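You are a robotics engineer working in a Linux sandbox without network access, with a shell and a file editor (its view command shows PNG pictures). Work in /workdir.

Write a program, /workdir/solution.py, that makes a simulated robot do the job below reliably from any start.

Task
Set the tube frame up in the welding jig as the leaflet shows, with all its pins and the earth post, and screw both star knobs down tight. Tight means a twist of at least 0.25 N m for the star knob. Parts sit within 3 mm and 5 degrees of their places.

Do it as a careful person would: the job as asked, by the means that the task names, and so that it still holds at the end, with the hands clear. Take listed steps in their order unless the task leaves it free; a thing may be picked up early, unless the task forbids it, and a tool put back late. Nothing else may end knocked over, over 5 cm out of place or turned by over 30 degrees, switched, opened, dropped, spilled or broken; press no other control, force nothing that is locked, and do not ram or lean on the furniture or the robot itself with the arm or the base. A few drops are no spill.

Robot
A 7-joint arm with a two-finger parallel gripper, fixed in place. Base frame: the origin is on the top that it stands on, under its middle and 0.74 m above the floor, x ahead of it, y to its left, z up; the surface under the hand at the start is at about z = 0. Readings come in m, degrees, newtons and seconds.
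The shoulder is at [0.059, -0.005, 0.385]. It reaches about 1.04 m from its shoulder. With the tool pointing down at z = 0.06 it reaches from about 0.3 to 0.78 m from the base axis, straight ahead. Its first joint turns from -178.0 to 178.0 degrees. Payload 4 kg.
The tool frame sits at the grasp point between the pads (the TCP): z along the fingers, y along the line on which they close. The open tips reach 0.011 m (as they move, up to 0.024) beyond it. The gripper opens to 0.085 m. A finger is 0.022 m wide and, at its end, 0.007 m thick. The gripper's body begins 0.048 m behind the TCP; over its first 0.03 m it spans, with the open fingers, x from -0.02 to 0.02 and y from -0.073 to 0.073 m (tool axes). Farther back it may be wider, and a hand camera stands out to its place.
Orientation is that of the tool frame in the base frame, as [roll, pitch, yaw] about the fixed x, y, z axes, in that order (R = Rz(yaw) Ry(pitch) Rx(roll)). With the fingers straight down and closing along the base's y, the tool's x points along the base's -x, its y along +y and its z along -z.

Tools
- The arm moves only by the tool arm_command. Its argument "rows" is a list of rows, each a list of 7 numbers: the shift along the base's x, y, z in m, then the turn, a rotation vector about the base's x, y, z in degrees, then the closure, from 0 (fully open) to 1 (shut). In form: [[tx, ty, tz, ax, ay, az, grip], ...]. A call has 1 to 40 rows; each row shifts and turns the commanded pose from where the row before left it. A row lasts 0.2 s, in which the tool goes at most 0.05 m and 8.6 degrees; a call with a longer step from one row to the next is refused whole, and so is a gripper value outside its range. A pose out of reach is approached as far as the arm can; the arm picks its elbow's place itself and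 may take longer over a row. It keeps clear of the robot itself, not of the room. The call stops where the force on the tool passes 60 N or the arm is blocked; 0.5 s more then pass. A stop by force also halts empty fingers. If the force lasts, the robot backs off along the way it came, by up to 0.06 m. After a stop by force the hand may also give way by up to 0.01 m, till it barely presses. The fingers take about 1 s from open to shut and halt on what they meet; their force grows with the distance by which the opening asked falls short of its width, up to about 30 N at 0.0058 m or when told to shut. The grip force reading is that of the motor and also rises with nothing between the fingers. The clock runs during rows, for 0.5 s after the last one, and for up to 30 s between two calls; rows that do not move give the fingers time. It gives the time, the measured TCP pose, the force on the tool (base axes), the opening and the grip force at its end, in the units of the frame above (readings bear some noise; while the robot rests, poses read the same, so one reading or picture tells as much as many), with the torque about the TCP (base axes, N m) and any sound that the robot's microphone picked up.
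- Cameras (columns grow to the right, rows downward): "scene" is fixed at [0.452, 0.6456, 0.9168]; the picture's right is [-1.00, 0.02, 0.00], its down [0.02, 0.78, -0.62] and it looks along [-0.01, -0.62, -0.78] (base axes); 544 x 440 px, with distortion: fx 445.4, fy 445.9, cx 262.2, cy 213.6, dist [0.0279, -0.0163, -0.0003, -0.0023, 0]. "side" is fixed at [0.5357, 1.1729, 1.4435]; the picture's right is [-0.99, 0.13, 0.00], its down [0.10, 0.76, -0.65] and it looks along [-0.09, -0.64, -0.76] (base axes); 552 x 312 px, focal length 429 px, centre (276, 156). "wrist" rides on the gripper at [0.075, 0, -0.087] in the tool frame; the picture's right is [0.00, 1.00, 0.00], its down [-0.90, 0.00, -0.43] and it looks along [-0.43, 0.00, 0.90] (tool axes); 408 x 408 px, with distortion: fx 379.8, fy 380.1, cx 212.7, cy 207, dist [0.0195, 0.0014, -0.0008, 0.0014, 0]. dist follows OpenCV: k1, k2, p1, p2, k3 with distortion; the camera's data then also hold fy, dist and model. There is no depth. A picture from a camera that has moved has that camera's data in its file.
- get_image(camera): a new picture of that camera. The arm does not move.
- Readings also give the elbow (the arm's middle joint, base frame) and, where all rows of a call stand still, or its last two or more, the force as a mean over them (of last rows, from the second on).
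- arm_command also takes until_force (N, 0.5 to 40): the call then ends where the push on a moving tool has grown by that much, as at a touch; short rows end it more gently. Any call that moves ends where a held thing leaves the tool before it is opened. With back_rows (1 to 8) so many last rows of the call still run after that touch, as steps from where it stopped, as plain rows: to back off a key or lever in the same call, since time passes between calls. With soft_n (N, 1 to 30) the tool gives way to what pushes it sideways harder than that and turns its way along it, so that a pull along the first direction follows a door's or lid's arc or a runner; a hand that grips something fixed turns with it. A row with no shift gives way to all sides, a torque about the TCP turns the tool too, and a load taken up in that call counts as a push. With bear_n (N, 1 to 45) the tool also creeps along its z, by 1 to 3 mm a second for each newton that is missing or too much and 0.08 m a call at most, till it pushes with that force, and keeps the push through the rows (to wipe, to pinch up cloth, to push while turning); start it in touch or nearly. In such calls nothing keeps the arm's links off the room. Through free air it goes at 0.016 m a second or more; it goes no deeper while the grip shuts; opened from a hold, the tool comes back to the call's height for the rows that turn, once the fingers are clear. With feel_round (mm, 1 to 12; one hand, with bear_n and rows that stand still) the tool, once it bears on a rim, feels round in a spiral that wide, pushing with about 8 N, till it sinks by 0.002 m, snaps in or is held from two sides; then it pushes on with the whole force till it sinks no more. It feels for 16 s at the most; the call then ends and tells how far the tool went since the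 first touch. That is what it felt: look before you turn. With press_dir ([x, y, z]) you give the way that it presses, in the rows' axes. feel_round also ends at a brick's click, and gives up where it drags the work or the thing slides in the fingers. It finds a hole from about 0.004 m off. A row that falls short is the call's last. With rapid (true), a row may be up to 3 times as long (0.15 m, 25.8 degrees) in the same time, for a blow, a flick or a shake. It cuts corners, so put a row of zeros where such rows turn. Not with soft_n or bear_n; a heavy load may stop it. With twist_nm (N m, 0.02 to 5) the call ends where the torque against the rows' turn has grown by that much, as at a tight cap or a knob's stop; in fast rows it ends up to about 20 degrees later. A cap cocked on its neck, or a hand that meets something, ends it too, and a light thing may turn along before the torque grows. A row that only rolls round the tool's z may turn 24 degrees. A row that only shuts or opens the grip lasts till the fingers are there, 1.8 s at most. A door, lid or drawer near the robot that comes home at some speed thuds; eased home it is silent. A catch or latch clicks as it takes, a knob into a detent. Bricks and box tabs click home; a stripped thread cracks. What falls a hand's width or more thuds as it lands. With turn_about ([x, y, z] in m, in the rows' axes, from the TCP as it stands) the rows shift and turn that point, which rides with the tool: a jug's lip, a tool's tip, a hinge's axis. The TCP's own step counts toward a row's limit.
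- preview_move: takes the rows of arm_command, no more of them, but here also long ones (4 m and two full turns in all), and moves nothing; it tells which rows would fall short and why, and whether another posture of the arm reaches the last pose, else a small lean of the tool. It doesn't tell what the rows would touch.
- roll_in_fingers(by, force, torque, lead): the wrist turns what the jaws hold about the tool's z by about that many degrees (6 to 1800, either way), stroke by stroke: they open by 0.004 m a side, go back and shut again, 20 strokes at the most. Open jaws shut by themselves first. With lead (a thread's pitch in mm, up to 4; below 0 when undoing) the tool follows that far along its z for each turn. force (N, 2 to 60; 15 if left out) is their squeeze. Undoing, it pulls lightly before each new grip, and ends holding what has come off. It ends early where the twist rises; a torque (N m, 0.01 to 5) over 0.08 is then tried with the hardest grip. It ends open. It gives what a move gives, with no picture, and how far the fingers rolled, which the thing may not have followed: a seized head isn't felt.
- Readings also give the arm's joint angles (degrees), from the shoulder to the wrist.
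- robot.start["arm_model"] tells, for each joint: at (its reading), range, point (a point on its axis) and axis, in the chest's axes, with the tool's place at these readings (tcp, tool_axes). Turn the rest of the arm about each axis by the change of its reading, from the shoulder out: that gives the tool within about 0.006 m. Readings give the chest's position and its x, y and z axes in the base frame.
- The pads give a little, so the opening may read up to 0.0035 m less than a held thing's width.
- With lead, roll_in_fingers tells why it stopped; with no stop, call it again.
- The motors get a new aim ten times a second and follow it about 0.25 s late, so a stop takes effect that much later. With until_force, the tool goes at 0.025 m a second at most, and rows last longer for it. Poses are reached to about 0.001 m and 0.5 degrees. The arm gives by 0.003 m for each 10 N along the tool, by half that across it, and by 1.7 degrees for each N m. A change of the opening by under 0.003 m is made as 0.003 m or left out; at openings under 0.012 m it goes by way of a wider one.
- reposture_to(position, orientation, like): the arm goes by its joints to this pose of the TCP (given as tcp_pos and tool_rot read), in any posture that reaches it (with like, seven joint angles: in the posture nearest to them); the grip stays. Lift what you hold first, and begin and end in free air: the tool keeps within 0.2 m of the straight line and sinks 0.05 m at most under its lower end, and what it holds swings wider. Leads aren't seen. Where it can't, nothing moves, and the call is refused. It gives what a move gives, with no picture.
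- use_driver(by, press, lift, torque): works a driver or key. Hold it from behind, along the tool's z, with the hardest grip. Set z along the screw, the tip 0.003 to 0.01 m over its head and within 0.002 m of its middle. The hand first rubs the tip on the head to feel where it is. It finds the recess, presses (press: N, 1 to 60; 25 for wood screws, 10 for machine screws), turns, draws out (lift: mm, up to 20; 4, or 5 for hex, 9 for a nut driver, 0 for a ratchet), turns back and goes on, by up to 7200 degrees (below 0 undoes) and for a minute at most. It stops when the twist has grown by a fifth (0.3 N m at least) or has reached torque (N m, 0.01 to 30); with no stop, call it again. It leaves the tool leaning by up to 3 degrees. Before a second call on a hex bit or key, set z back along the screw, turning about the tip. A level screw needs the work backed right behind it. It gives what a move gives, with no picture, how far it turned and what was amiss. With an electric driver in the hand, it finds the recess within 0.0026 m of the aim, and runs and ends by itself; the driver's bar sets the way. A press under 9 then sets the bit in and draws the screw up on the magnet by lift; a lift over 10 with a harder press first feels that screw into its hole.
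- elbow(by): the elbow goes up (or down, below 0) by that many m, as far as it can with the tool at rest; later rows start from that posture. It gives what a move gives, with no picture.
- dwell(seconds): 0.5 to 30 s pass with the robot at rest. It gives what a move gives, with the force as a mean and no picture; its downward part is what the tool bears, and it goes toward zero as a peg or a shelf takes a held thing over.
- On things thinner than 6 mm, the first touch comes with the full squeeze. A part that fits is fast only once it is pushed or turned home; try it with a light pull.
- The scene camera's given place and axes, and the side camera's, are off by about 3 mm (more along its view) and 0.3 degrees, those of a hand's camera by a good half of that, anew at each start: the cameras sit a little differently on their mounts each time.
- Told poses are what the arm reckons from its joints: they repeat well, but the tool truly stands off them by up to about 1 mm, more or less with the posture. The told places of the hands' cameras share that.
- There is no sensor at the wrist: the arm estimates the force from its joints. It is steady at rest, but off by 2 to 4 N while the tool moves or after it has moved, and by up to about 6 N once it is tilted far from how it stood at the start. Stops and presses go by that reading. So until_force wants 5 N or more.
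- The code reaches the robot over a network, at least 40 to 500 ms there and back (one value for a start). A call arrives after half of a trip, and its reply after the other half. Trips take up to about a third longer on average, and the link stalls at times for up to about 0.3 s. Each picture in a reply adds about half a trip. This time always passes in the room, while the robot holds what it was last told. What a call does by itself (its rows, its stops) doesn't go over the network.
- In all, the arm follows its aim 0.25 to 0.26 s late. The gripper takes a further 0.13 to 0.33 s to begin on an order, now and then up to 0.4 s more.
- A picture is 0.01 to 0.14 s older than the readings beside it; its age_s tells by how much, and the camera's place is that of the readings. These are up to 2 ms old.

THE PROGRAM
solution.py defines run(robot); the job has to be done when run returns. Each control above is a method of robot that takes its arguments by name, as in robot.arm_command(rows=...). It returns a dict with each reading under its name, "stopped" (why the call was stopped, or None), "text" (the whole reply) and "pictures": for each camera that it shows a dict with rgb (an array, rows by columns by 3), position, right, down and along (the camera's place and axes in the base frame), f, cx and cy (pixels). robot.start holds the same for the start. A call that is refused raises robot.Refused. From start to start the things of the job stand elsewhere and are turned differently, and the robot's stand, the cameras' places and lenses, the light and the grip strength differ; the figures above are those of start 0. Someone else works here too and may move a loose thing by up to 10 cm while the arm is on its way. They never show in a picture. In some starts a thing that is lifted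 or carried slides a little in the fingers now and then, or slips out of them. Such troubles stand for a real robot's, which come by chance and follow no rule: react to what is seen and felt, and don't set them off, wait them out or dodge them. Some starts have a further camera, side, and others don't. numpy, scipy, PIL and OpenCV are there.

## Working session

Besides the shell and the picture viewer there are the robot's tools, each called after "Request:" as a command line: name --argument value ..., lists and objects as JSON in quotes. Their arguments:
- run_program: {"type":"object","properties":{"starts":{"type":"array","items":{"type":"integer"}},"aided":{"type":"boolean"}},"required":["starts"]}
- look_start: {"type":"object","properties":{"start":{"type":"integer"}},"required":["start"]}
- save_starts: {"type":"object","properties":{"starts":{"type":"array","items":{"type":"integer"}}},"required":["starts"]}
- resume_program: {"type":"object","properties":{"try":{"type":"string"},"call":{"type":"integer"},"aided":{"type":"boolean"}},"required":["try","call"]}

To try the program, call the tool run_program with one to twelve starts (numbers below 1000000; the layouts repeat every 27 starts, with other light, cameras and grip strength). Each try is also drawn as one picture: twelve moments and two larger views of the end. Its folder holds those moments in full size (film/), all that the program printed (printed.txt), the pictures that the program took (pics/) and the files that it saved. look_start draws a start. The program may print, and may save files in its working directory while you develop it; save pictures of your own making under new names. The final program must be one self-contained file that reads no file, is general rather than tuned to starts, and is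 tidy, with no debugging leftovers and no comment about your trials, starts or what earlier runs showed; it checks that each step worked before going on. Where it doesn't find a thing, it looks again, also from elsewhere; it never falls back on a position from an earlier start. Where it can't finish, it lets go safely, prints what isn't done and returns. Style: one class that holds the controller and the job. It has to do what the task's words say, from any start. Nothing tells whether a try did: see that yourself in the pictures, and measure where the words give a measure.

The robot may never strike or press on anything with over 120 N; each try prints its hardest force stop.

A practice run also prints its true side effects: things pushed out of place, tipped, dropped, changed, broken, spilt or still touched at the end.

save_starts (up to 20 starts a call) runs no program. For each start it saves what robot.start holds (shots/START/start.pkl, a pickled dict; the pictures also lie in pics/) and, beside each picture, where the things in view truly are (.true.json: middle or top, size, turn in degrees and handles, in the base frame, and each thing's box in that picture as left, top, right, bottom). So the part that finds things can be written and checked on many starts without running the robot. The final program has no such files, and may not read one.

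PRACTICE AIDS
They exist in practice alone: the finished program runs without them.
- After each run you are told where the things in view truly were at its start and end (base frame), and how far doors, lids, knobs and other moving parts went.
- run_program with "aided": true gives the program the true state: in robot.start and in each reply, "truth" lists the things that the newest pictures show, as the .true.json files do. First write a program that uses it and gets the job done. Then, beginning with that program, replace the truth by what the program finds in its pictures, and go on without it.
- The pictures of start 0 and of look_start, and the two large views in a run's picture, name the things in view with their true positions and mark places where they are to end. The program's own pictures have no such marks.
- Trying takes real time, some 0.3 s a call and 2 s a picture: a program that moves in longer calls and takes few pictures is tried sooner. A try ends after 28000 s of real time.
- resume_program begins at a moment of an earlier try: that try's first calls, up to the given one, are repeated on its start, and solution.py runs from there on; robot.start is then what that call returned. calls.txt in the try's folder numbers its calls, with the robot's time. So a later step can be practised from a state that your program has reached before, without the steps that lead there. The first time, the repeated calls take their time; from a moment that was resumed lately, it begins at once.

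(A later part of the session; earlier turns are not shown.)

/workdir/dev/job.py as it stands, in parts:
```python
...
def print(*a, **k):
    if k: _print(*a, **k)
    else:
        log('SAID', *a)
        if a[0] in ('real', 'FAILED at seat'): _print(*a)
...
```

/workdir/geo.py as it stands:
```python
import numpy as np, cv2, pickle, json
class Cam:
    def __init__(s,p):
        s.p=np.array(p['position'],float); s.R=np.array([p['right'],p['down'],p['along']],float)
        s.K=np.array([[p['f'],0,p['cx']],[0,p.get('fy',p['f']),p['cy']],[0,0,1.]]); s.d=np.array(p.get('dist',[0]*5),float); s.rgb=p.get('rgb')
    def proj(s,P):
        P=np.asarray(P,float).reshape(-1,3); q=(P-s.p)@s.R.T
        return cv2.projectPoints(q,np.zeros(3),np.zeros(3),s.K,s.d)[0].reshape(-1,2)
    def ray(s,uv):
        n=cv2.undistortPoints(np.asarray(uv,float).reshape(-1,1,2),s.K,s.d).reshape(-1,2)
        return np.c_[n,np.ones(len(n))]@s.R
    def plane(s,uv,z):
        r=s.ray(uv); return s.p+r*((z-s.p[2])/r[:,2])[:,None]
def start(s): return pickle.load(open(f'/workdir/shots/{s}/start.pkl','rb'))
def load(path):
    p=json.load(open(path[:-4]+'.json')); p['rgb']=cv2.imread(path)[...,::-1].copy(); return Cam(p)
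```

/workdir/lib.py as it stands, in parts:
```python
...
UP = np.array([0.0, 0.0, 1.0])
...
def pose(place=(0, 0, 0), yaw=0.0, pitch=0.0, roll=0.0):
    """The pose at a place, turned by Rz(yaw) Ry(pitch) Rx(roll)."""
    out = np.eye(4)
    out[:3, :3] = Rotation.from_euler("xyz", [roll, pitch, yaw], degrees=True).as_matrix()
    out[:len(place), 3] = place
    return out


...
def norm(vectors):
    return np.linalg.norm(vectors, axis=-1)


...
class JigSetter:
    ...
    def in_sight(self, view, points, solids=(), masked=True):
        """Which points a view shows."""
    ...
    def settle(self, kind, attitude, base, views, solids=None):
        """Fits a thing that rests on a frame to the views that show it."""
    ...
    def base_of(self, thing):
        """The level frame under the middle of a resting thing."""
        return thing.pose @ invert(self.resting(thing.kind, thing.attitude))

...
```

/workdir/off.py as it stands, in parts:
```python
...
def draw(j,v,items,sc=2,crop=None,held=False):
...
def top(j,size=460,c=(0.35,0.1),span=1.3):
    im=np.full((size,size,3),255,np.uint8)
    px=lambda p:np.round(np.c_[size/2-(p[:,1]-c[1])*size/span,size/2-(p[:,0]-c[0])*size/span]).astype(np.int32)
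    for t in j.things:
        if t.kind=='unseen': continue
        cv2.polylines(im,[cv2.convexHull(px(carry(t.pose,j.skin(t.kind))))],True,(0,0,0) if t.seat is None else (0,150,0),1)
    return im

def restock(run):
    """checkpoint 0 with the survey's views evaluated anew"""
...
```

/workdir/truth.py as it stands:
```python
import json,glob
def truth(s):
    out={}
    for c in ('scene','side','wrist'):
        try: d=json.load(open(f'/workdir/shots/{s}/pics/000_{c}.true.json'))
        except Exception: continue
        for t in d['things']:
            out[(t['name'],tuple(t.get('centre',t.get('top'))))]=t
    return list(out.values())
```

```bash
cd /workdir && cat src/h_handle.py src/z_job.py; cat dev/job.py dev/drop.py off.py build.sh res.sh
```

```text
    # ------------------------------------------------------------------ handling parts

    def approach(self, plan):
        """Goes to just over a part and fits the plan to a last look. Tells whether the plan holds."""
        before = plan.thing.pose
        self.set_gap(plan.opening)
        self.travel(plan.tool @ pose((0, 0, -HOVER)))
        as_known = self.relocate(plan.thing, self.snap())
        change = plan.thing.pose @ invert(before)
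        plan.tool, plan.lift = change @ plan.tool, [change @ tool for tool in plan.lift]
        return as_known

    def drag(self, plan):
        """Draws a part along the table under the shut finger tips, then looks where it has got to."""
        self.set_gap(0)
        self.line(plan.tool @ pose((0, 0, -0.03)))
        self.feel_to(shifted(plan.tool, UP * 0.004), shifted(plan.tool, -UP * 0.004))
        self.line(self.aim, shifted(self.aim, plan.slide), step=0.002, bear_n=12)
        self.rise()
        self.set_gap(FULL_GAP)
        self.look_again(plan.tool[:3, 3])

    def pick(self, plan):
        """Comes down on a part, grips it and lifts it."""
        self.line(plan.tool @ pose((0, 0, -0.06)))
        if not self.feel_to(plan.tool):
            raise Setback("the fingers met something on the way down")
        in_hand = invert(self.tool) @ plan.tool @ plan.in_hand
        self.set_gap(0)
        if not self.spans(plan.width):
            raise Setback("the fingers did not get hold of it")
        self.things = [thing for thing in self.things if thing is not plan.thing]
        self.held = Record(kind=plan.thing.kind, in_hand=self.centred(in_hand, plan.in_hand), width=plan.width)
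        for tool in plan.lift:
            self.line(tool, step=0.015)

    @staticmethod
    def centred(in_hand, planned):
        """A part's pose in the hand once the pads have squared and centred it."""
        off = twist_of(in_hand @ invert(planned))
        return twisted(off * (1, 0, 1, 0, 1, 0)) @ planned

    def check_hold(self, view):
        """Measures how the held part sits between the fingers, where it may have slid down or swung."""
        held, down = self.held, -view.tool[2, :3]
        pads = view.tool @ pose((0, 0, self.tip_reach(self.gap) - 0.007), pitch=bearing(down[[2, 0]]))
        slips = np.array(list(itertools.product(range(-6, 7), range(-2, 13), range(-24, 25, 2))))
        on_pads = invert(pads) @ view.tool @ held.in_hand
        swung = {turn: pads @ pose(pitch=turn) @ on_pads for turn in set(slips[:, 2])}
        frames = [shifted(swung[turn], pads[:3, :3] @ (x, 0, z) * MM) for x, z, turn in slips]
        odds = np.abs(slips) @ (0.012, 0.003, 0.004)
        best = np.argmax(self.likeness(held.kind, frames, [view], held=True, like=swung[0]) - odds)
        across = pads[:3, 0] * slips[best, 0] * MM
        expected = shifted(frames[best], -across * (norm(across) < 0.0025))
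        loose = leeway(0.7, 0.3, 1, 0.1, 1, 0.1, invert(expected) @ pads)
        frame = self.fit(held.kind, frames[best], [view], loose, held=True, reaches=(2, 1.5, 1, 1), expected=expected)
        held.in_hand = invert(view.tool) @ frame

    def jig_in(self, view):
        """The jig's pose as one close view shows it, which takes out the arm's own errors there."""
        before = [thing for thing in self.things if thing.seat is not None]
        solids = [solid - (0, 0, 0, 0.002) for thing in before for solid in self.solids(thing.kind, thing.pose)]
        if self.held:
            solids += [solid - (0, 0, 0, 0.002) for solid in self.solids(self.held.kind, view.tool @ self.held.in_hand)]
        arm = leeway(0.7, 0.7, 0.7, 0.05, 0.05, 0.15, invert(self.jig.pose) @ view.tool)
        return self.fit("jig", self.jig.pose, [view], arm, solids)

    def put(self, plan):
        """Carries the held part to its goal and lets go of it there."""
        for _ in range(2):
            self.travel(shifted(plan.goal @ invert(self.held.in_hand), UP * HOVER))
            self.line(shifted(plan.goal @ invert(self.held.in_hand), UP * PEEK))
            view = self.snap()
            self.check_hold(view)
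            if plan.seat is None:
                self.feel_to(shifted(plan.goal @ invert(self.held.in_hand), -UP * 0.002))
                break
            goal = self.jig_in(view) @ invert(self.jig.pose) @ plan.goal
            if self.enter(plan, goal):
                break
            self.rise()
        else:
            raise Setback("it does not go into its place")
        kind, self.held = self.held.kind, None
        if plan.seat is None:
            self.things.append(new_thing(kind, plan.goal, plan.attitude, 0.0015))
        elif kind == "knob":
            self.fill(plan.seat)
            plan.seat.loose = not self.screw(plan, goal)
        self.set_gap(plan.release)
        self.rise()

    def fill(self, seat):
        self.things.append(new_thing(seat.kind, self.jig.pose @ seat.pose))
        self.things[-1].seat = seat

    def filled(self, seat):
        return any(thing.seat is seat for thing in self.things)

    def rise(self):
        self.line(shifted(self.aim, UP * HOVER))

    def enter(self, plan, goal):
        """Feels the held part into its seat. Tells whether it went in."""
        held, seated = self.held, self.jig.pose @ plan.seat.pose

        def height():
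            return carry(self.tool @ held.in_hand, self.skin(held.kind))[self.skin(held.kind)[:, 2] == 0, 2].max() - seated[2, 3]

        tools = [goal @ pose(np.multiply(offset, MM), pitch=pitch) @ invert(held.in_hand)
                 for *offset, pitch in ENTRIES[held.kind]]
        self.line(tools[0])
        lag = (self.aim[:3, :3] - self.tool[:3, :3]) @ held.in_hand[:3, 3]
        self.feel_to(*[shifted(tool, lag) for tool in tools], force=20)
        if held.kind == "knob":
            return self.catch_thread(goal[:3, 3], plan.sweep)
        if held.kind not in TUBES and height() > goal[2, 3] - seated[2, 3] + 0.006:
            self.command([self.aim] * 2, bear_n=15, feel_round=4, press_dir=(-UP).tolist())
        return height() < (0.005 if held.kind in TUBES else 0.012)

    def swing(self, axis, angle, step=8.0, lead=0.0, **options):
        """Turns the tool clockwise about the vertical through a point, going down by a lead each turn."""
        count = math.ceil(abs(angle) / step)
        return self.command([pose(axis - UP * lead * turn / 360, -turn) @ pose(-axis) @ self.aim
                             for turn in np.arange(1, count + 1) * angle / count], **options)

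    def catch_thread(self, axis, sweep):
        """Turns a knob on its stud's end under a light push, then pulls to feel whether it holds."""
        self.swing(axis, sweep, lead=PITCH, twist_nm=0.6)
        rest = shifted(self.aim, UP * (self.tool[2, 3] - self.aim[2, 3]))
        self.line(shifted(rest, UP * 0.003))
        caught = self.tool[2, 3] < rest[2, 3] + 0.0015
        self.line(rest)
        return caught

    def screw(self, plan, goal):
        """Screws a knob down stroke by stroke. Tells whether it ended down on its bar and tight.

        The twist is read from how far the wrist lags behind its aim.
        """
        axis, start = goal[:3, 3], goal @ invert(plan.in_hand)

        def resists():
            self.swing(axis, 5, step=1)
            return turn_between(self.aim, self.tool)[2] > TIGHTENING * WRIST_GIVE

        turned = 0
        while turned < 2 * 360 * THREAD / PITCH:
            stroke = (bearing(start[:, 0]) - bearing(self.aim[:, 0]) + 30) % 360 - 30
            turned += max(stroke, 20)
            self.set_gap(plan.width + 0.01)
            self.swing(axis, -stroke)
            self.line(shifted(start, UP * max(0, THREAD - PITCH * turned / 360)))
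            self.set_gap(0)
            self.swing(axis, plan.sweep - 5, lead=PITCH, twist_nm=0.5)
            if resists() and resists():
                return turned + plan.sweep > 0.8 * 360 * THREAD / PITCH
        return False

    def lies_in_seat(self, seat, views):
        """Whether some views show a part in a seat."""
        seated = self.jig_in(views[0]) @ seat.pose
        seen = self.settle(seat.kind, "upright", seated, views)
        off = twist_of(invert(seated) @ seen.pose)
        return seen.score > 0.33 and norm(off[:2]) < (0.0025 if seat.kind in BLOCKS else 0.0015) and (
            seat.kind in PROFILES or abs(off[5]) < math.radians(3))

    def inspect(self, seat):
        """Looks the jig over for a part in the seat at hand, and for missing parts that lie astray."""
        self.set_gap(FULL_GAP)
        views = [self.look_from([reference.tool]) for reference in self.references]
        self.things = [thing for thing in self.things if not thing.astray]
        if seat.kind in self.missing(PARTS) and seat.kind != "knob" and self.lies_in_seat(seat, views):
            self.fill(seat)
        for kind in self.missing(PARTS):
            self.things += self.find_stray(kind, views)
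        if self.filled(seat) and not any(thing.astray for thing in self.things):
            self.references = views

    def find_stray(self, kind, views):
        return []

    def park(self):
        """Sets the held part down on a clear spot of the table."""
        held = self.held
        thing = new_thing(held.kind, self.tool @ held.in_hand)
        for drop, attitude in itertools.product((0, 0.006, 0.02), ATTITUDES.get(held.kind, ["upright"])):
            spots = self.free_spots(thing, attitude)
            goals = [(rank / 4, shifted(spot.pose, UP * drop) @ pose(yaw=turn)) for rank, spot in enumerate(spots)
                     for turn in self.spins(held.kind, attitude)]
            place = goals and self.way_in([goal @ invert(held.in_hand) for _, goal in goals], [cost for cost, _ in goals],
                                          held.width, (4, 2.5), self.obstacles())
            if place:
                return self.put(Record(goal=goals[place.index][1], release=place.opening, seat=None, attitude=attitude))
        raise Setback("found no place to set it down")

    def free_hand(self):
        """Sets down what the hand holds, and takes the hand up and away from what it may touch."""
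        if not self.held:
            self.set_gap(max(self.gap + 0.006 * (self.closure == 1), 0.03))
        if self.tool[2, 3] < self.level + 0.125:
            self.line(self.aim @ pose((0, 0, -0.04)) if not self.held else self.aim)
            self.line(shifted(self.aim, UP * max(0, self.level + 0.14 - self.aim[2, 3])))
        if self.held:
            self.park()
        self.set_gap(FULL_GAP)

    def recover(self, seat):
        """Frees the hand after a setback and looks what has become of the things, ever more widely."""
        place = self.tool[:3, 3]
        self.free_hand()
        self.look_again(place)
        if self.missing(PARTS) or any(thing.astray for thing in self.things):
            self.inspect(seat)
        if self.missing(PARTS):
            self.review(self.look_round(self.survey_poses((), self.dice.uniform(0.36, 0.47))))
    # ------------------------------------------------------------------ the job

    def __init__(self, robot):
        self.robot = robot
        self.closure = self.level = 0.0
        self.things, self.known, self.picks = [], {}, {}
        self.dice = np.random.default_rng(0)
        self.held = self.table = self.jig = None
        self.references, self.in_doubt = [], np.zeros(3)
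        self.note(robot.start)
        self.mount = self.told_mount = invert(self.tool) @ self.told_camera(robot.start["pictures"]["wrist"])
        self.learn_arm()
        self.calibrated = False
        self.first_view = self.make_view(robot.start["pictures"]["wrist"], True)

    @staticmethod
    def seats():
        """The parts' places in the jig, in the order of the leaflet."""
        def seat(kind, x, y, z=0.0, yaw=0):
            return Record(kind=kind, pose=pose((x, y, z), yaw), loose=False)

        tube, bar = BLOCKS["long"][2], BLOCKS["bar"][2]
        return ([seat("pin", *hole, -SHANK) for hole in np.vstack([OUTER_PINS, INNER_PINS])]
                + [seat("long", 0, 0.075, yaw=0), seat("long", 0, -0.075, yaw=180),
                   seat("short", 0.125, 0, yaw=-90), seat("short", -0.125, 0, yaw=90),
                   seat("cross", 0.075, 0, yaw=90), seat("cross", -0.075, 0, yaw=90)]
                + [seat("bar", *stud, tube, 90) for stud in STUDS]
                + [seat("knob", *stud, tube + bar) for stud in STUDS]
                + [seat("post", *EARTH_HOLE, -SHANK)])

    def advance(self, seat):
        """Makes one move towards filling a seat."""
        plan = self.plan(seat)
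        if not self.approach(plan):
            return
        if plan.slide is not None:
            self.drag(plan)
            return
        self.pick(plan)
        self.put(plan)
        if plan.seat is not None:
            self.inspect(seat)
            if not self.filled(seat):
                raise Setback("it does not lie in its place")

    def install(self, seat):
        """Brings a part to its seat, with as many moves and fresh starts as that takes."""
        setbacks, upset = [], False
        for _ in range(40):
            try:
                if upset:
                    self.recover(seat)
                upset = False
                if self.filled(seat):
                    return
                self.advance(seat)
            except Setback as setback:
                print(f"{seat.kind}: {setback}")
                setbacks.append(str(setback))
                upset = True
                if len(setbacks) > 12 or setbacks[-4:].count(setbacks[-1]) == 4 and "slipped" not in setbacks[-1]:
                    break
        raise Setback(f"the {seat.kind} did not get to its place")


import pickle, time, traceback, glob
RESUME = None
UPTO = 19
np.set_printoptions(precision=2, suppress=True, linewidth=220)
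LOG = open('log.txt', 'w')
def log(*a): print(*a, file=LOG, flush=True)
def tw(T): t = twist_of(T); return np.r_[t[:3] * 1000, np.degrees(t[3:])]
KEYS = ['stopped', 'text', 'time_s', 'tcp_pos', 'tool_rot', 'ft_force', 'ft_torque', 'finger_gap', 'gripper_force', 'joint angles', 'elbow', 'chest position', 'chest axes', 'pictures', 'arm_model', 'truth', 'mean force']
class Spy:
    def __init__(s, r): s.r = r; s.start = r.start; s.Refused = r.Refused; s.n = 0
    def __getattr__(s, name):
        def call(**k):
            try: o = getattr(s.r, name)(**k)
            except s.r.Refused as e: log('   REFUSED', name, str(e)[:150], k.get('like')); raise
            s.n += 1
            if name == 'get_image': log(' #%d image' % s.n); s.truth = o.get('truth'); return o
            a = {x: y for x, y in k.items() if x not in ('rows', 'position', 'orientation', 'like')}
            if 'rows' in k: r = np.array(k['rows']); a['d'] = np.r_[r[:, :3].sum(0) * 1000, r[:, 3:6].sum(0), r[-1, 6]].round(2).tolist()
            log(' #%d t%.0f' % (s.n, o['time_s']), name[:7], a, '->', np.array(o['tcp_pos']) * 1000, np.array(o['tool_rot']), 'F', np.array(o['ft_force']), 'gap %.1f' % (o['finger_gap'] * 1000),
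                'Tz %.2f' % o['ft_torque'][2], ('q %s' % np.round(o['joint angles']).astype(int)) if name[0] == 'r' or 'twist_nm' in k else '', 'STOP ' + o['stopped'] if o['stopped'] else '', {x: o[x] for x in o if x not in KEYS and not x.startswith(('joints allow', 'stopped in'))} or '',
                )
            return o
        return call
def wrapm(name, after):
    f = getattr(JigSetter, name, None)
    if f is None: return
    def g(self, *a, **k):
        pre = self.held.in_hand if self.held else None; t = time.process_time()
        r = f(self, *a, **k); after(self, a, r, pre, time.process_time() - t); return r
    setattr(JigSetter, name, g)
def tilt(T): return round(math.degrees(math.asin(np.clip(T[2, 0], -1, 1))))
def keep(self, a, v, pre, t):
    w = Record(**{**vars(v), 'rgb': v.rgb.astype(np.uint8), 'slopes': None, 'classes': None, 'held': Record(**vars(self.held)) if self.held else None, 'things': pickle.loads(pickle.dumps(self.things)), 'truth': self.robot.truth})
    pickle.dump(w, open('view%03d.pkl' % self.robot.n, 'wb'))
JIGIN = JigSetter.jig_in
wrapm('snap', keep)
wrapm('plan', lambda s, a, p, pre, t: log('PLAN %.1fs' % t, ('drag', p.thing.kind, p.slide) if p.slide is not None else (p.thing.kind, p.thing.attitude, p.thing.pose[:3, 3] * 1000, 'seat' if p.seat else 'spot', 'cost %.1f' % p.cost, 'tilt', tilt(p.tool), tilt(p.goal @ invert(p.in_hand)), 'open %.0f' % (p.opening * 1000), 'hand', p.in_hand[:3, 3] * 1000, len(p.lift))))
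wrapm('relocate', lambda s, a, r, pre, t: log('RELOC %.1fs' % t, r, a[0].kind, a[0].attitude, a[0].pose[:3, 3] * 1000, 'yaw %.1f like %.2f' % (bearing(a[0].pose[:, 0]), s.likeness(a[0].kind, a[0].pose, [a[1]], s.furniture())[0])))
wrapm('check_hold', lambda s, a, r, pre, t: log('HOLD', tw(pose((0, 0, -0.017)) @ s.held.in_hand @ invert(pre) @ pose((0, 0, 0.017))), 'like %.2f' % s.likeness(s.held.kind, a[0].tool @ s.held.in_hand, [a[0]], held=True)[0]))
wrapm('jig_in', lambda s, a, r, pre, t: log('JIG', tw(invert(a[0].tool) @ r @ invert(s.jig.pose) @ a[0].tool)))


def seenlog(s, a, r, pre, t):
    seated = JIGIN(s, a[1][0]) @ a[0].pose; seen = s.settle(a[0].kind, 'upright', seated, a[1]); o = tw(invert(seated) @ seen.pose)
    log('SEEN', r, a[0].kind, o[[0, 1, 5]], '%.2f' % seen.score)
wrapm('lies_in_seat', seenlog)
wrapm('find_stray', lambda s, a, r, pre, t: log('STRAY %.1fs' % t, a[0], [(x.attitude, tw(invert(s.jig.pose) @ x.pose), round(float(x.score), 2)) for x in r]))
wrapm('glide', lambda s, a, r, pre, t: log('GLIDE', r, np.round(s.reading['joint angles']), np.round(a[1])))
wrapm('screw', lambda s, a, r, pre, t: log('SCREW', r))
wrapm('enter', lambda s, a, r, pre, t: log('ENTER', r))
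wrapm('review', lambda s, a, r, pre, t: log('REVIEW %.1fs' % t, 'missing', s.missing({**PARTS, 'rack': 1})))
_print = print
def print(*a, **k):
    if k: _print(*a, **k)
    else:
        log('SAID', *a)
        if a[0] in ('real', 'FAILED at seat'): _print(*a)
def aimlog(s, a, r, pre, t):
    log('      e', (s.tool[:3, 3] - a[0][-1][:3, 3]) * 1000, turn_between(a[0][-1], s.tool))
wrapm('command', aimlog)


def run(robot):
    t0 = time.time(); spy = Spy(robot)
    if RESUME:
        j = JigSetter.__new__(JigSetter); state, seats, first, spy.n = pickle.load(open('/workdir/runs/%s/ck%02d.pkl' % RESUME, 'rb'))
        vars(j).update(state); j.robot = spy; j.jig.seat = None; j.known, j.picks = {}, {}
    else:
        j = JigSetter(spy); j.survey(); seats = j.seats(); first = 0
        log('SURVEY', [(t.kind, t.attitude[0], (t.pose[:2, 3] * 1000).round().tolist(), round(float(t.score), 2)) for t in j.things[1:]])
    try:
        for i, seat in list(enumerate(seats))[first:UPTO]:
            pickle.dump(({k: v for k, v in vars(j).items() if k not in ('robot', 'known', 'picks')}, seats, i, spy.n), open('ck%02d.pkl' % i, 'wb'))
            log('=== SEAT', i, seat.kind, seat.pose[:3, 3] * 1000, 'call', spy.n)
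            j.install(seat)
        i += 1
        pickle.dump(({k: v for k, v in vars(j).items() if k not in ('robot', 'known', 'picks')}, seats, i, spy.n), open('ck%02d.pkl' % i, 'wb'))
    except Exception:
        log(traceback.format_exc()); print('FAILED at seat', i, traceback.format_exc().splitlines()[-1])
    print('real', round(time.time() - t0), 'calls', spy.n)


import pickle, time, traceback, glob
RESUME = None
UPTO = 19
np.set_printoptions(precision=2, suppress=True, linewidth=220)
LOG = open('log.txt', 'w')
def log(*a): print(*a, file=LOG, flush=True)
def tw(T): t = twist_of(T); return np.r_[t[:3] * 1000, np.degrees(t[3:])]
KEYS = ['stopped', 'text', 'time_s', 'tcp_pos', 'tool_rot', 'ft_force', 'ft_torque', 'finger_gap', 'gripper_force', 'joint angles', 'elbow', 'chest position', 'chest axes', 'pictures', 'arm_model', 'truth', 'mean force']
class Spy:
    def __init__(s, r): s.r = r; s.start = r.start; s.Refused = r.Refused; s.n = 0
    def __getattr__(s, name):
        def call(**k):
            try: o = getattr(s.r, name)(**k)
            except s.r.Refused as e: log('   REFUSED', name, str(e)[:150], k.get('like')); raise
            s.n += 1
            if name == 'get_image': log(' #%d image' % s.n); s.truth = o.get('truth'); return o
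            a = {x: y for x, y in k.items() if x not in ('rows', 'position', 'orientation', 'like')}
            if 'rows' in k: r = np.array(k['rows']); a['d'] = np.r_[r[:, :3].sum(0) * 1000, r[:, 3:6].sum(0), r[-1, 6]].round(2).tolist()
            log(' #%d t%.0f' % (s.n, o['time_s']), name[:7], a, '->', np.array(o['tcp_pos']) * 1000, np.array(o['tool_rot']), 'F', np.array(o['ft_force']), 'gap %.1f' % (o['finger_gap'] * 1000),
                'Tz %.2f' % o['ft_torque'][2], ('q %s' % np.round(o['joint angles']).astype(int)) if name[0] == 'r' or 'twist_nm' in k else '', 'STOP ' + o['stopped'] if o['stopped'] else '', {x: o[x] for x in o if x not in KEYS and not x.startswith(('joints allow', 'stopped in'))} or '',
                )
            return o
        return call
def wrapm(name, after):
    f = getattr(JigSetter, name, None)
    if f is None: return
    def g(self, *a, **k):
        pre = self.held.in_hand if self.held else None; t = time.process_time()
        r = f(self, *a, **k); after(self, a, r, pre, time.process_time() - t); return r
    setattr(JigSetter, name, g)
def tilt(T): return round(math.degrees(math.asin(np.clip(T[2, 0], -1, 1))))
def keep(self, a, v, pre, t):
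    w = Record(**{**vars(v), 'rgb': v.rgb.astype(np.uint8), 'slopes': None, 'classes': None, 'held': Record(**vars(self.held)) if self.held else None, 'things': pickle.loads(pickle.dumps(self.things)), 'truth': self.robot.truth})
    pickle.dump(w, open('view%03d.pkl' % self.robot.n, 'wb'))
JIGIN = JigSetter.jig_in
wrapm('snap', keep)
wrapm('plan', lambda s, a, p, pre, t: log('PLAN %.1fs' % t, ('drag', p.thing.kind, p.slide) if p.slide is not None else (p.thing.kind, p.thing.attitude, p.thing.pose[:3, 3] * 1000, 'seat' if p.seat else 'spot', 'cost %.1f' % p.cost, 'tilt', tilt(p.tool), tilt(p.goal @ invert(p.in_hand)), 'open %.0f' % (p.opening * 1000), 'hand', p.in_hand[:3, 3] * 1000, len(p.lift))))
wrapm('relocate', lambda s, a, r, pre, t: log('RELOC %.1fs' % t, r, a[0].kind, a[0].attitude, a[0].pose[:3, 3] * 1000, 'yaw %.1f like %.2f' % (bearing(a[0].pose[:, 0]), s.likeness(a[0].kind, a[0].pose, [a[1]], s.furniture())[0])))
wrapm('check_hold', lambda s, a, r, pre, t: log('HOLD', tw(pose((0, 0, -0.017)) @ s.held.in_hand @ invert(pre) @ pose((0, 0, 0.017))), 'like %.2f' % s.likeness(s.held.kind, a[0].tool @ s.held.in_hand, [a[0]], held=True)[0]))
wrapm('jig_in', lambda s, a, r, pre, t: log('JIG', tw(invert(a[0].tool) @ r @ invert(s.jig.pose) @ a[0].tool)))


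def seenlog(s, a, r, pre, t):
    seated = JIGIN(s, a[1][0]) @ a[0].pose; seen = s.settle(a[0].kind, 'upright', seated, a[1]); o = tw(invert(seated) @ seen.pose)
    log('SEEN', r, a[0].kind, o[[0, 1, 5]], '%.2f' % seen.score)
wrapm('lies_in_seat', seenlog)
wrapm('find_stray', lambda s, a, r, pre, t: log('STRAY %.1fs' % t, a[0], [(x.attitude, tw(invert(s.jig.pose) @ x.pose), round(float(x.score), 2)) for x in r]))
wrapm('glide', lambda s, a, r, pre, t: log('GLIDE', r, np.round(s.reading['joint angles']), np.round(a[1])))
wrapm('screw', lambda s, a, r, pre, t: log('SCREW', r))
wrapm('enter', lambda s, a, r, pre, t: log('ENTER', r))
wrapm('review', lambda s, a, r, pre, t: log('REVIEW %.1fs' % t, 'missing', s.missing({**PARTS, 'rack': 1})))
_print = print
def print(*a, **k):
    if k: _print(*a, **k)
    else:
        log('SAID', *a)
        if a[0] in ('real', 'FAILED at seat'): _print(*a)
def aimlog(s, a, r, pre, t):
    log('      e', (s.tool[:3, 3] - a[0][-1][:3, 3]) * 1000, turn_between(a[0][-1], s.tool))
wrapm('command', aimlog)



def run(robot):
    t0 = time.time(); spy = Spy(robot); import random
    j = JigSetter(spy); j.survey(); seats = j.seats(); rng = np.random.default_rng(int(abs(j.jig.pose[0, 3]) * 1e7))
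    log('SURVEY', [(t.kind, t.attitude[0], (t.pose[:2, 3] * 1000).round().tolist(), round(float(t.score), 2)) for t in j.things[1:]])
    log('=== SEAT', 0, 'x', 0, 'call', spy.n)
    pickle.dump(({k: v for k, v in vars(j).items() if k not in ('robot', 'known', 'picks')}, seats, 0, spy.n), open('ck00.pkl', 'wb'))
    try:
        for n, i in enumerate([rng.integers(4), 4 + rng.integers(4)] + list(rng.permutation([8, 10, 12, 14, 16, 18])[:3])):
            seat = seats[i]
            try:
                for _ in range(3):
                    plan = j.plan(seat)
                    if j.approach(plan): break
                if plan.slide is not None: continue
                j.pick(plan)
                goal = j.jig.pose @ seat.pose @ pose(yaw=0)
                tool = (plan.goal if plan.seat else goal) @ invert(j.held.in_hand)
                j.travel(shifted(tool, UP * rng.uniform(0.06, 0.11) + np.r_[rng.normal(size=2) * 0.02, 0]))
                j.held = None; j.set_gap(FULL_GAP)
                views = [j.look_from([r.tool]) for r in j.references]
                pickle.dump((seat.kind, j.references, views, j.things, spy.truth), open('drop%d.pkl' % n, 'wb'))
                j.references = views
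            except Setback as e:
                log('SAID', e); j.free_hand()
    except Exception:
        log(traceback.format_exc()); print('FAILED at seat', i, traceback.format_exc().splitlines()[-1])
    print('real', round(time.time() - t0), 'calls', spy.n)
import importlib, numpy as np, cv2, pickle, json, glob
from lib import *
import lib
from geo import start
from truth import truth
np.set_printoptions(precision=4,suppress=True,linewidth=200)
class Fake:
    class Refused(Exception): pass
    def __init__(s,k): s.start=start(k)
def setter(k): return JigSetter(Fake(k))
J=json.load(open('/workdir/jigs.json'))
def staged(s):
    j=setter(s); x,y,t=J[str(s)]; jig=pose((x,y,0.04),t)
    j.jig=Record(kind='jig',pose=jig,doubt=0.); j.things=[j.jig]
    j.table=j.box((-0.64,-0.415,-1),(0.64,0.455,2),jig)
    j.reading=dict(j.reading)
    def repose(tool,q): j.reading['joint angles']=q; j.aim=j.tool=tool; j.hops+=1; return True
    j.repose=repose; j.hops=0
    return j
def surveyed(path,cal=True):
    import re
    k=int(re.search(r'start(\d+)',path).group(1))%27
    j=setter(k); d=pickle.load(open(f'/workdir/runs/{path}/survey.pkl','rb'))
    j.told_mount=d['mount']; j.jig=Record(kind='jig',pose=d['jig'],doubt=0.); j.things=[j.jig]; j.table=d['table']
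    for v in d['views']+d['fixed']:
        v.rgb=v.rgb.astype(np.float32); v.slopes=v.classes=None; v.open=j.finger_mask(v)
    if cal: j.calibrate(d['views']); j.learn_wood(d['views'])
    return j,d['views'],d['fixed'],k
def draw(j,v,items,sc=2,crop=None,held=False):
    im=cv2.resize(v.rgb[...,::-1].astype(np.uint8),None,fx=sc,fy=sc,interpolation=cv2.INTER_CUBIC)
    for kind,f in items:
        p,_=j.shown_edges(v,kind,f,(),held)
        for u in j.project(v,carry(f,p)):
            cv2.circle(im,tuple(np.round((u*sc+(sc-1)/2)*4).astype(int)),2,(0,255,0),-1,cv2.LINE_AA,2)
    if crop is not None:
        u=j.project(v,np.array(crop[0])); r=int(crop[1]*sc)
        im=cv2.getRectSubPix(im,(2*r,2*r),(float(np.clip(u[0]*sc,0,im.shape[1]-1)),float(np.clip(u[1]*sc,0,im.shape[0]-1))))
    return im
def pic(j,path,gap=0.0852):
    p=json.load(open(path[:-4]+'.json')); p['rgb']=cv2.imread(path)[...,::-1].copy(); j.gap=gap
    return j.make_view(p,'wrist' in path)
def stocked(path):
    j,V,F,k=surveyed(path,False); d=pickle.load(open(f'/workdir/runs/{path}/survey.pkl','rb'))
    j.things=d['things']; j.jig=j.things[0]; j.mount_error=d['error']; j.wood=d['wood']; j.calibrated=True; j.level=j.jig.pose[2,3]-JIG_SIZE[2]
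    j.reading=dict(j.reading); j.hops=0
    def repose(tool,q): j.reading['joint angles']=q; j.aim=j.tool=tool; j.hops+=1; return True
    j.repose=repose
    return j,V,F,k
def loadview(run,n):
    v=pickle.load(open(f'/workdir/runs/{run}/view{n:03d}.pkl','rb')); v.rgb=v.rgb.astype(np.float32); v.slopes=v.classes=None; return v
def loadck(run,n):
    import re
    j=JigSetter.__new__(JigSetter); st,seats,i,c=pickle.load(open(f'/workdir/runs/{run}/ck{n:02d}.pkl','rb')); vars(j).update(st); j.jig.seat=None; j.known={}; j.picks={}
    for t in j.things: t.astray=getattr(t,'astray',False)
    return j,seats
def tw(T): t = twist_of(T); return np.r_[t[:3] * 1000, np.degrees(t[3:])]
def top(j,size=460,c=(0.35,0.1),span=1.3):
    im=np.full((size,size,3),255,np.uint8)
    px=lambda p:np.round(np.c_[size/2-(p[:,1]-c[1])*size/span,size/2-(p[:,0]-c[0])*size/span]).astype(np.int32)
    for t in j.things:
        if t.kind=='unseen': continue
        cv2.polylines(im,[cv2.convexHull(px(carry(t.pose,j.skin(t.kind))))],True,(0,0,0) if t.seat is None else (0,150,0),1)
    return im

def restock(run):
    """checkpoint 0 with the survey's views evaluated anew"""
    j,seats=loadck(run,0); L=open(f'/workdir/runs/{run}/log.txt').read(); n0=int(L.split('=== SEAT 0')[1].split('call')[1].split()[0])
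    V=[loadview(run,n) for n in sorted(int(f[-7:-4]) for f in glob.glob(f'/workdir/runs/{run}/view*.pkl')) if n<=n0]
    for v in V: v.camera=v.tool@j.mount; v.open=j.finger_mask(v)
    j.things=[j.jig]; j.things.append(j.find_leaflet(V))
    j.things+=j.take_stock(V,{'rack':1}); j.things+=j.take_stock(V,PARTS)
    return j,seats,V
#!/bin/bash
cd /workdir; cat src/[a-z]_*.py > lib.py
if [ -n "$1" ]; then cat lib.py dev/$1.py > solution.py; else cat lib.py > solution.py; fi
python3 -m py_compile solution.py
#!/bin/bash
# usage: res.sh RUN SEAT [UPTO] ; or res.sh none
cd /workdir
if [ "$1" = none ]; then sed -i "s/^RESUME = .*/RESUME = None/; s/^UPTO = .*/UPTO = ${2:-19}/" dev/job.py
else sed -i "s/^RESUME = .*/RESUME = ('$1', $2)/; s/^UPTO = .*/UPTO = ${3:-19}/" dev/job.py; grep "=== SEAT $2 " runs/$1/log.txt; fi
./build.sh job
```

```bash
cd /workdir && cat said.py t30.py t31.py; ./res.sh none; for r in runs/023_*; do echo $r $(ls $r | grep -c drop); grep -h "SAID\|Traceback\|REFUSED" $r/log.txt | cut -c1-160; done
```

```text
import sys,re,glob
# usage: said.py PREFIX : setbacks per run
for d in sorted(glob.glob(f'/workdir/runs/{sys.argv[1]}*'),key=lambda d:int(d.split('start')[-1])):
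    out=[]; seat=-1
    try: L=open(d+'/log.txt').read().split('\n')
    except Exception: continue
    for l in L:
        m=re.match(r'=== SEAT (\d+)',l)
        if m: seat=m.group(1)
        t=None
        if l.startswith('SAID') and not l.startswith(('SAID seen','SAID real')):
            t=re.sub(r'^\w+: ','',l[5:]).replace('<run_path>.Setback: ','')
            for a,b in (('the fingers did not get hold of it','miss'),('it has slipped','slip'),('found no way to grip it','NOPLAN'),('it does not go into its place','NOGO'),('the fingers met something on the way down','met'),('it is no longer where it was','gone'),('the arm was stopped: ','stop:')): t=t.replace(a,b)
            t=t[:46]
        elif l.startswith(('SCREW','ENTER False')): t=l
        elif 'feel_round' in l: t='feel'
        if t:
            t=f'{seat}:{t}'
            if out and out[-1][0]==t: out[-1][1]+=1
            else: out.append([t,1])
    print(d.split('/')[-1],'; '.join(t+(f' x{n}' if n>1 else '') for t,n in out)[:int(sys.argv[2]) if len(sys.argv)>2 else 700])
from off import *
import sys,time
def tilt(T): return round(math.degrees(math.asin(np.clip(T[2, 0], -1, 1))))
def play(j,seats,first,last=19,quiet=True):
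    """plan the job through without a robot"""
    out=[]
    for i in range(first,last):
        seat=seats[i]
        for k in range(8):
            t0=time.time()
            try: p=j.plan(seat)
            except Setback as e:
                out.append(f'{i}:NOPLAN({e}) {[(t.attitude,(t.pose[:2,3]*1000).round().tolist()) for t in j.things if t.kind==seat.kind and not t.seat]} {time.time()-t0:.0f}s'); return out
            dt=time.time()-t0; t=p.thing
            if p.slide is not None:
                out.append(f'{i}:drag {t.kind} {(p.slide*1000).round()} {dt:.0f}s'); t.pose=shifted(t.pose,p.slide); continue
            if not p.seat or p.cost>3 or dt>4 or not quiet: out.append(f"{i}:{t.kind[0]}{t.attitude[0]}>{'seat' if p.seat else p.attitude[0]} c{p.cost:.1f} t{tilt(p.tool)} w{p.width*1000:.0f}+{(p.opening-p.width)*500:.0f} L{len(p.lift)} {dt:.0f}s")
            t.pose=p.goal if not p.seat else j.jig.pose@seat.pose; t.attitude=p.attitude; t.racked=t.astray=False; t.seat=p.seat; t.doubt=0.0 if p.seat else 0.0015
            if p.seat: break
        else: out.append(f'{i}:LOOP'); return out
    return out
if __name__=='__main__':
  for a in sys.argv[1:]:
    run,*n=a.split(':'); n=[int(x) for x in n] or [0]; j,seats=loadck(run,n[0]) if ':' in a else restock(run)[:2]; t0=time.time()
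    print(run,'; '.join(play(j,seats,n[0],n[1] if len(n)>1 else 19)),j.missing(PARTS),'low',[(t.kind,round(float(t.score),2)) for t in j.things[2:] if t.score<1.2],'%.0fs'%(time.time()-t0),flush=True)
from off import *
from truth import truth
import sys
# survey result against truth
NAME={'pin':'stop pin','post':'earth','knob':'knob','long':'long','short':'short','cross':'cross','bar':'clamp bar','rack':'rack'}
def compare(j,k):
    T=truth(k%27); out=[]
    for t in j.things[2:]:
        c=carry(t.pose,(j.skin(t.kind).min(0)+j.skin(t.kind).max(0))/2)
        m=[(norm(np.array(x['centre'][:2])-c[:2]),i) for i,x in enumerate(T) if NAME[t.kind] in x['name']]
        d,i=min(m,default=(9,0))
        att={0:'u',1:'l',2:'i'}[round(T[i].get('tilt',0)/90)]
        if d>0.05: out.append(f'{t.kind}?{t.attitude[0]}{(c[:2]*1000).round().astype(int)} s{t.score:.2f}')
        elif d>0.004 or att!=t.attitude[0]: out.append(f'BAD {t.kind} {t.attitude[0]} true {att} d{d*1000:.0f} {(c[:2]*1000).round().astype(int)} s{t.score:.2f}')
    return out
if __name__=='__main__':
  for run in sys.argv[1:]:
    j,_,V=restock(run); print(run,compare(j,int(run.split('start')[1])),flush=True)
runs/023_start10 4
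SAID the place is out of reach
SAID real 406 calls 112
runs/023_start14 4
SAID the fingers met something on the way down
SAID real 378 calls 95
runs/023_start15 5
SAID real 380 calls 102
runs/023_start18 5
SAID real 402 calls 103
runs/023_start19 4
SAID it is no longer where it was
SAID real 387 calls 103
runs/023_start2 3
SAID the fingers did not get hold of it
SAID it has slipped
SAID real 365 calls 100
runs/023_start20 4
SAID it has slipped
SAID real 392 calls 111
runs/023_start21 4
SAID the fingers met something on the way down
SAID real 357 calls 101
runs/023_start22 3
SAID it has slipped
SAID the fingers met something on the way down
SAID real 380 calls 97
runs/023_start3 5
SAID real 341 calls 100
runs/023_start4 5
SAID real 384 calls 105
runs/023_start8 4
SAID the fingers did not get hold of it
SAID real 394 calls 95
```

```bash
cd /workdir && export OMP_NUM_THREADS=1; (nohup python3 t30.py 023_start2 023_start3 023_start4 023_start8 023_start10 023_start14 > /tmp/pt1.txt 2>&1 &); (nohup python3 t30.py 023_start15 023_start18 023_start19 023_start20 023_start21 023_start22 > /tmp/pt2.txt 2>&1 &); sleep 240; cat /tmp/pt1.txt /tmp/pt2.txt
```

```text
023_start2 0:pu>seat c2.1 t-17 w24+9 L1 7s {} low [('post', 1.15)] 30s
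023_start3 0:pu>seat c2.1 t-17 w24+9 L1 7s; 15:drag bar [-26. -15.   0.] 4s; 18:pi>l c15.3 t59 w24+9 L1 2s; 18:pl>u c5.6 t-24 w24+9 L1 1s {} low [('post', 1.14), ('pin', 1.05)] 25s
023_start4 0:pu>seat c2.2 t-17 w24+9 L1 7s; 15:bu>seat c4.7 t5 w28+3 L1 5s; 17:ku>u c4.5 t-17 w37+9 L1 0s {} low [] 26s
023_start8 0:pu>seat c2.1 t-17 w24+9 L1 8s; 7:pl>l c12.1 t0 w39+6 L1 5s; 7:pl>u c6.3 t-24 w24+9 L1 1s; 15:bu>u c3.3 t0 w28+9 L1 2s; 17:ku>u c3.0 t10 w37+9 L1 0s {} low [('pin', 1.13)] 34s
023_start15 0:pu>seat c2.1 t-17 w24+9 L1 6s {} low [('post', 1.19)] 23s
023_start18 0:pu>seat c2.1 t-17 w24+9 L1 7s; 14:bu>seat c3.7 t-31 w28+9 L1 2s; 15:drag bar [-14. -14.   0.] 6s {} low [] 34s
023_start19 0:pu>seat c3.7 t-31 w24+9 L1 11s; 15:bu>u c4.0 t0 w28+9 L1 1s {} low [('post', 1.08)] 29s
023_start20 0:pu>seat c2.1 t-17 w24+9 L1 7s; 15:NOPLAN(found no way to grip it) [('upright', [443.0, 726.0])] 1s {} low [] 19s
```

```bash
cd /workdir && sleep 45; cat /tmp/pt1.txt /tmp/pt2.txt | grep "start10\|start14\|start21\|start22"; export OMP_NUM_THREADS=1; python3 t31.py 023_start3 023_start20; cat t22.py t23.py t24.py; python3 - <<'E'
from truth import truth
for k in (3,20):
    print(k,[(x['name'],x['centre'],x.get('tilt'),x.get('yaw')) for x in truth(k) if 'earth' in x['name'] or 'bar' in x['name']])
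E
```

```text
023_start10 0:pu>seat c3.6 t-31 w24+9 L1 10s; 7:pu>seat c3.1 t-10 w24+9 L1 2s; 9:lu>u c3.4 t0 w25+9 L1 6s; 10:su>u c3.7 t0 w25+9 L1 8s; 15:bu>seat c3.3 t0 w28+4 L1 1s {} low [('post', 1.17)] 46s
023_start21 0:pu>seat c2.1 t-17 w24+9 L1 7s; 9:lu>u c2.6 t0 w25+9 L1 5s {} low [] 23s
023_start3 ['rack?u[668 159] s1.77', 'knob?u[436 178] s1.60', 'knob?u[ 517 -159] s1.42', 'post?i[524 291] s1.14']
023_start20 ['rack?u[360 585] s1.77', 'knob?u[229 476] s1.58', 'knob?u[132 289] s1.52', 'post?u[471 248] s1.28']
from off import *
import sys
# crops around a place: usage RUN x y z n...
run=sys.argv[1]; p=np.array([float(a) for a in sys.argv[2:5]])/1000
j,_=loadck(run,0); ims=[]
for n in sys.argv[5:]:
    v=loadview(run,int(n)); d=norm(v.camera[:3,3]-p); r=0.045*380/d
    im=draw(j,v,[],150/r,(p,r)); im=cv2.resize(im,(300,300)); cv2.putText(im,n,(5,15),0,.5,(255,255,255)); ims.append(im)
    print(n,[ (t['name'],t.get('centre'),t.get('yaw'),t.get('tilt'),t.get('foot_top_z')) for t in (v.truth or []) if norm(np.array(t['centre'][:2])-p[:2])<0.05] if n==sys.argv[5] else '')
while len(ims)%4: ims.append(ims[0]*0)
cv2.imwrite('v/a.png',np.vstack([np.hstack(ims[i:i+4]) for i in range(0,len(ims),4)]))
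from off import *
import sys,time
ims=[]
for a in sys.argv[1:]:
    run,n=a.split(':'); j,seats=loadck(run,int(n)); seat=seats[int(n)]
    im=top(j,460)
    px=lambda p:tuple(np.round([230-(p[1]-0.1)*460/1.3,230-(p[0]-0.35)*460/1.3]).astype(int))
    cv2.rectangle(im,px((-0.1,-0.137)),px((0.122,0.213)),(200,0,0),1); cv2.circle(im,px(j.shoulder),3,(200,0,0),-1)
    for t in j.loose(seat.kind):
        cv2.circle(im,px(t.pose[:3,3]),12,(0,0,255),1); print(run,t.kind,t.attitude,t.pose[:3,3]*1000,round(bearing(j.base_of(t)[:,0])),t.racked,t.doubt,round(float(t.score),2))
    cv2.putText(im,a[4:],(5,15),0,.5,(0,0,0)); ims.append(im)
while len(ims)%3: ims.append(ims[0]*0)
cv2.imwrite('v/a.png',np.vstack([np.hstack(ims[i:i+3]) for i in range(0,len(ims),3)]))
from off import *
import sys,time
run,n=sys.argv[1].split(':'); j,seats=loadck(run,int(n)); seat=seats[int(n)]
for t in [t for t in j.things if t.kind==seat.kind and not t.seat]:
    solids=j.obstacles([t]); rows=[]
    for g in j.grips(t.kind,t.attitude):
        for turn in j.likewise(t.kind,t.attitude):
            tool=j.base_of(t)@pose(yaw=turn)@g.tool
            path=[tool@pose((0,0,-r*MM)) for r in (0,7,15,25,40,60,85)]
            B=j.hand_balls(g.width+0.005); room=j.clearance(path,B,solids,False)
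            k=room.argmin(); P=carry(path[k],B[:,:3]); d=j.distance(P[None],B[:,3],solids,False)[0]; b=d.argmin()
            rows.append((round(room[0]*1000,1),round(room.min()*1000,1),g.place,g.yaw,g.tilt,round(bearing(tool[:,0])),j.in_reach(path).all(),round(j.strain(tool),1),j.way_out(t,tool,g.width) is not None if room.min()>0 else None,(B[b]*1000).round(),(P[b]*1000).round()))
    print(t.kind,t.pose[:3,3],tw(invert(j.jig.pose)@j.base_of(t)).round(),len(rows))
    for r in sorted(rows,key=lambda r:-r[1])[:int(sys.argv[2]) if len(sys.argv)>2 else 8]: print('  ',*r)
3 [('clamp bar', [0.553, 0.057, 0.006], 0, -49.0), ('clamp bar', [0.639, 0.079, 0.006], 0, -41.0)]
20 [('clamp bar', [0.369, 0.44, 0.006], 0, 7.0), ('clamp bar', [0.443, 0.726, 0.006], 0, 178.0)]
```

```bash
cd /workdir && export OMP_NUM_THREADS=1; ls runs/023_start3 | head -30; python3 - <<'E'
from off import *
j,seats,V=restock('023_start3')
t=[t for t in j.things if t.kind=='post'][0]
p=t.pose[:3,3]*(1,1,0)+UP*0.03
ims=[]
for v in V:
    if j.in_sight(v,p[None])[0]:
        d=norm(v.camera[:3,3]-p); r=0.045*380/d
        ims.append(cv2.resize(draw(j,v,[],150/r,(p,r)),(300,300)))
print(len(ims))
for att in ('upright','inverted'):
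    s=j.settle('post',att,j.base_of(t),V); print(att,s.score,s.pose[:3,3])
j2,_,_=restock('023_start20')
ims.append(cv2.resize(top(j2,460,(0.3,0.3),1.3),(300,300)))
while len(ims)%4: ims.append(ims[0]*0)
cv2.imwrite('v/a.png',np.vstack([np.hstack(ims[i:i+4]) for i in range(0,len(ims),4)]))
E
```

```text
calls.txt
ck00.pkl
drop0.pkl
drop1.pkl
drop2.pkl
drop3.pkl
drop4.pkl
film
film.png
log.txt
pics
printed.txt
solution.py
view002.pkl
view004.pkl
view006.pkl
view008.pkl
view010.pkl
view012.pkl
view014.pkl
view016.pkl
view018.pkl
view020.pkl
view022.pkl
view024.pkl
view026.pkl
view028.pkl
view030.pkl
view034.pkl
view043.pkl
1
upright 0.5492987722622203 [ 0.5229  0.2856 -0.0001]
inverted 0.45570627700237976 [0.5218 0.2842 0.0609]
```

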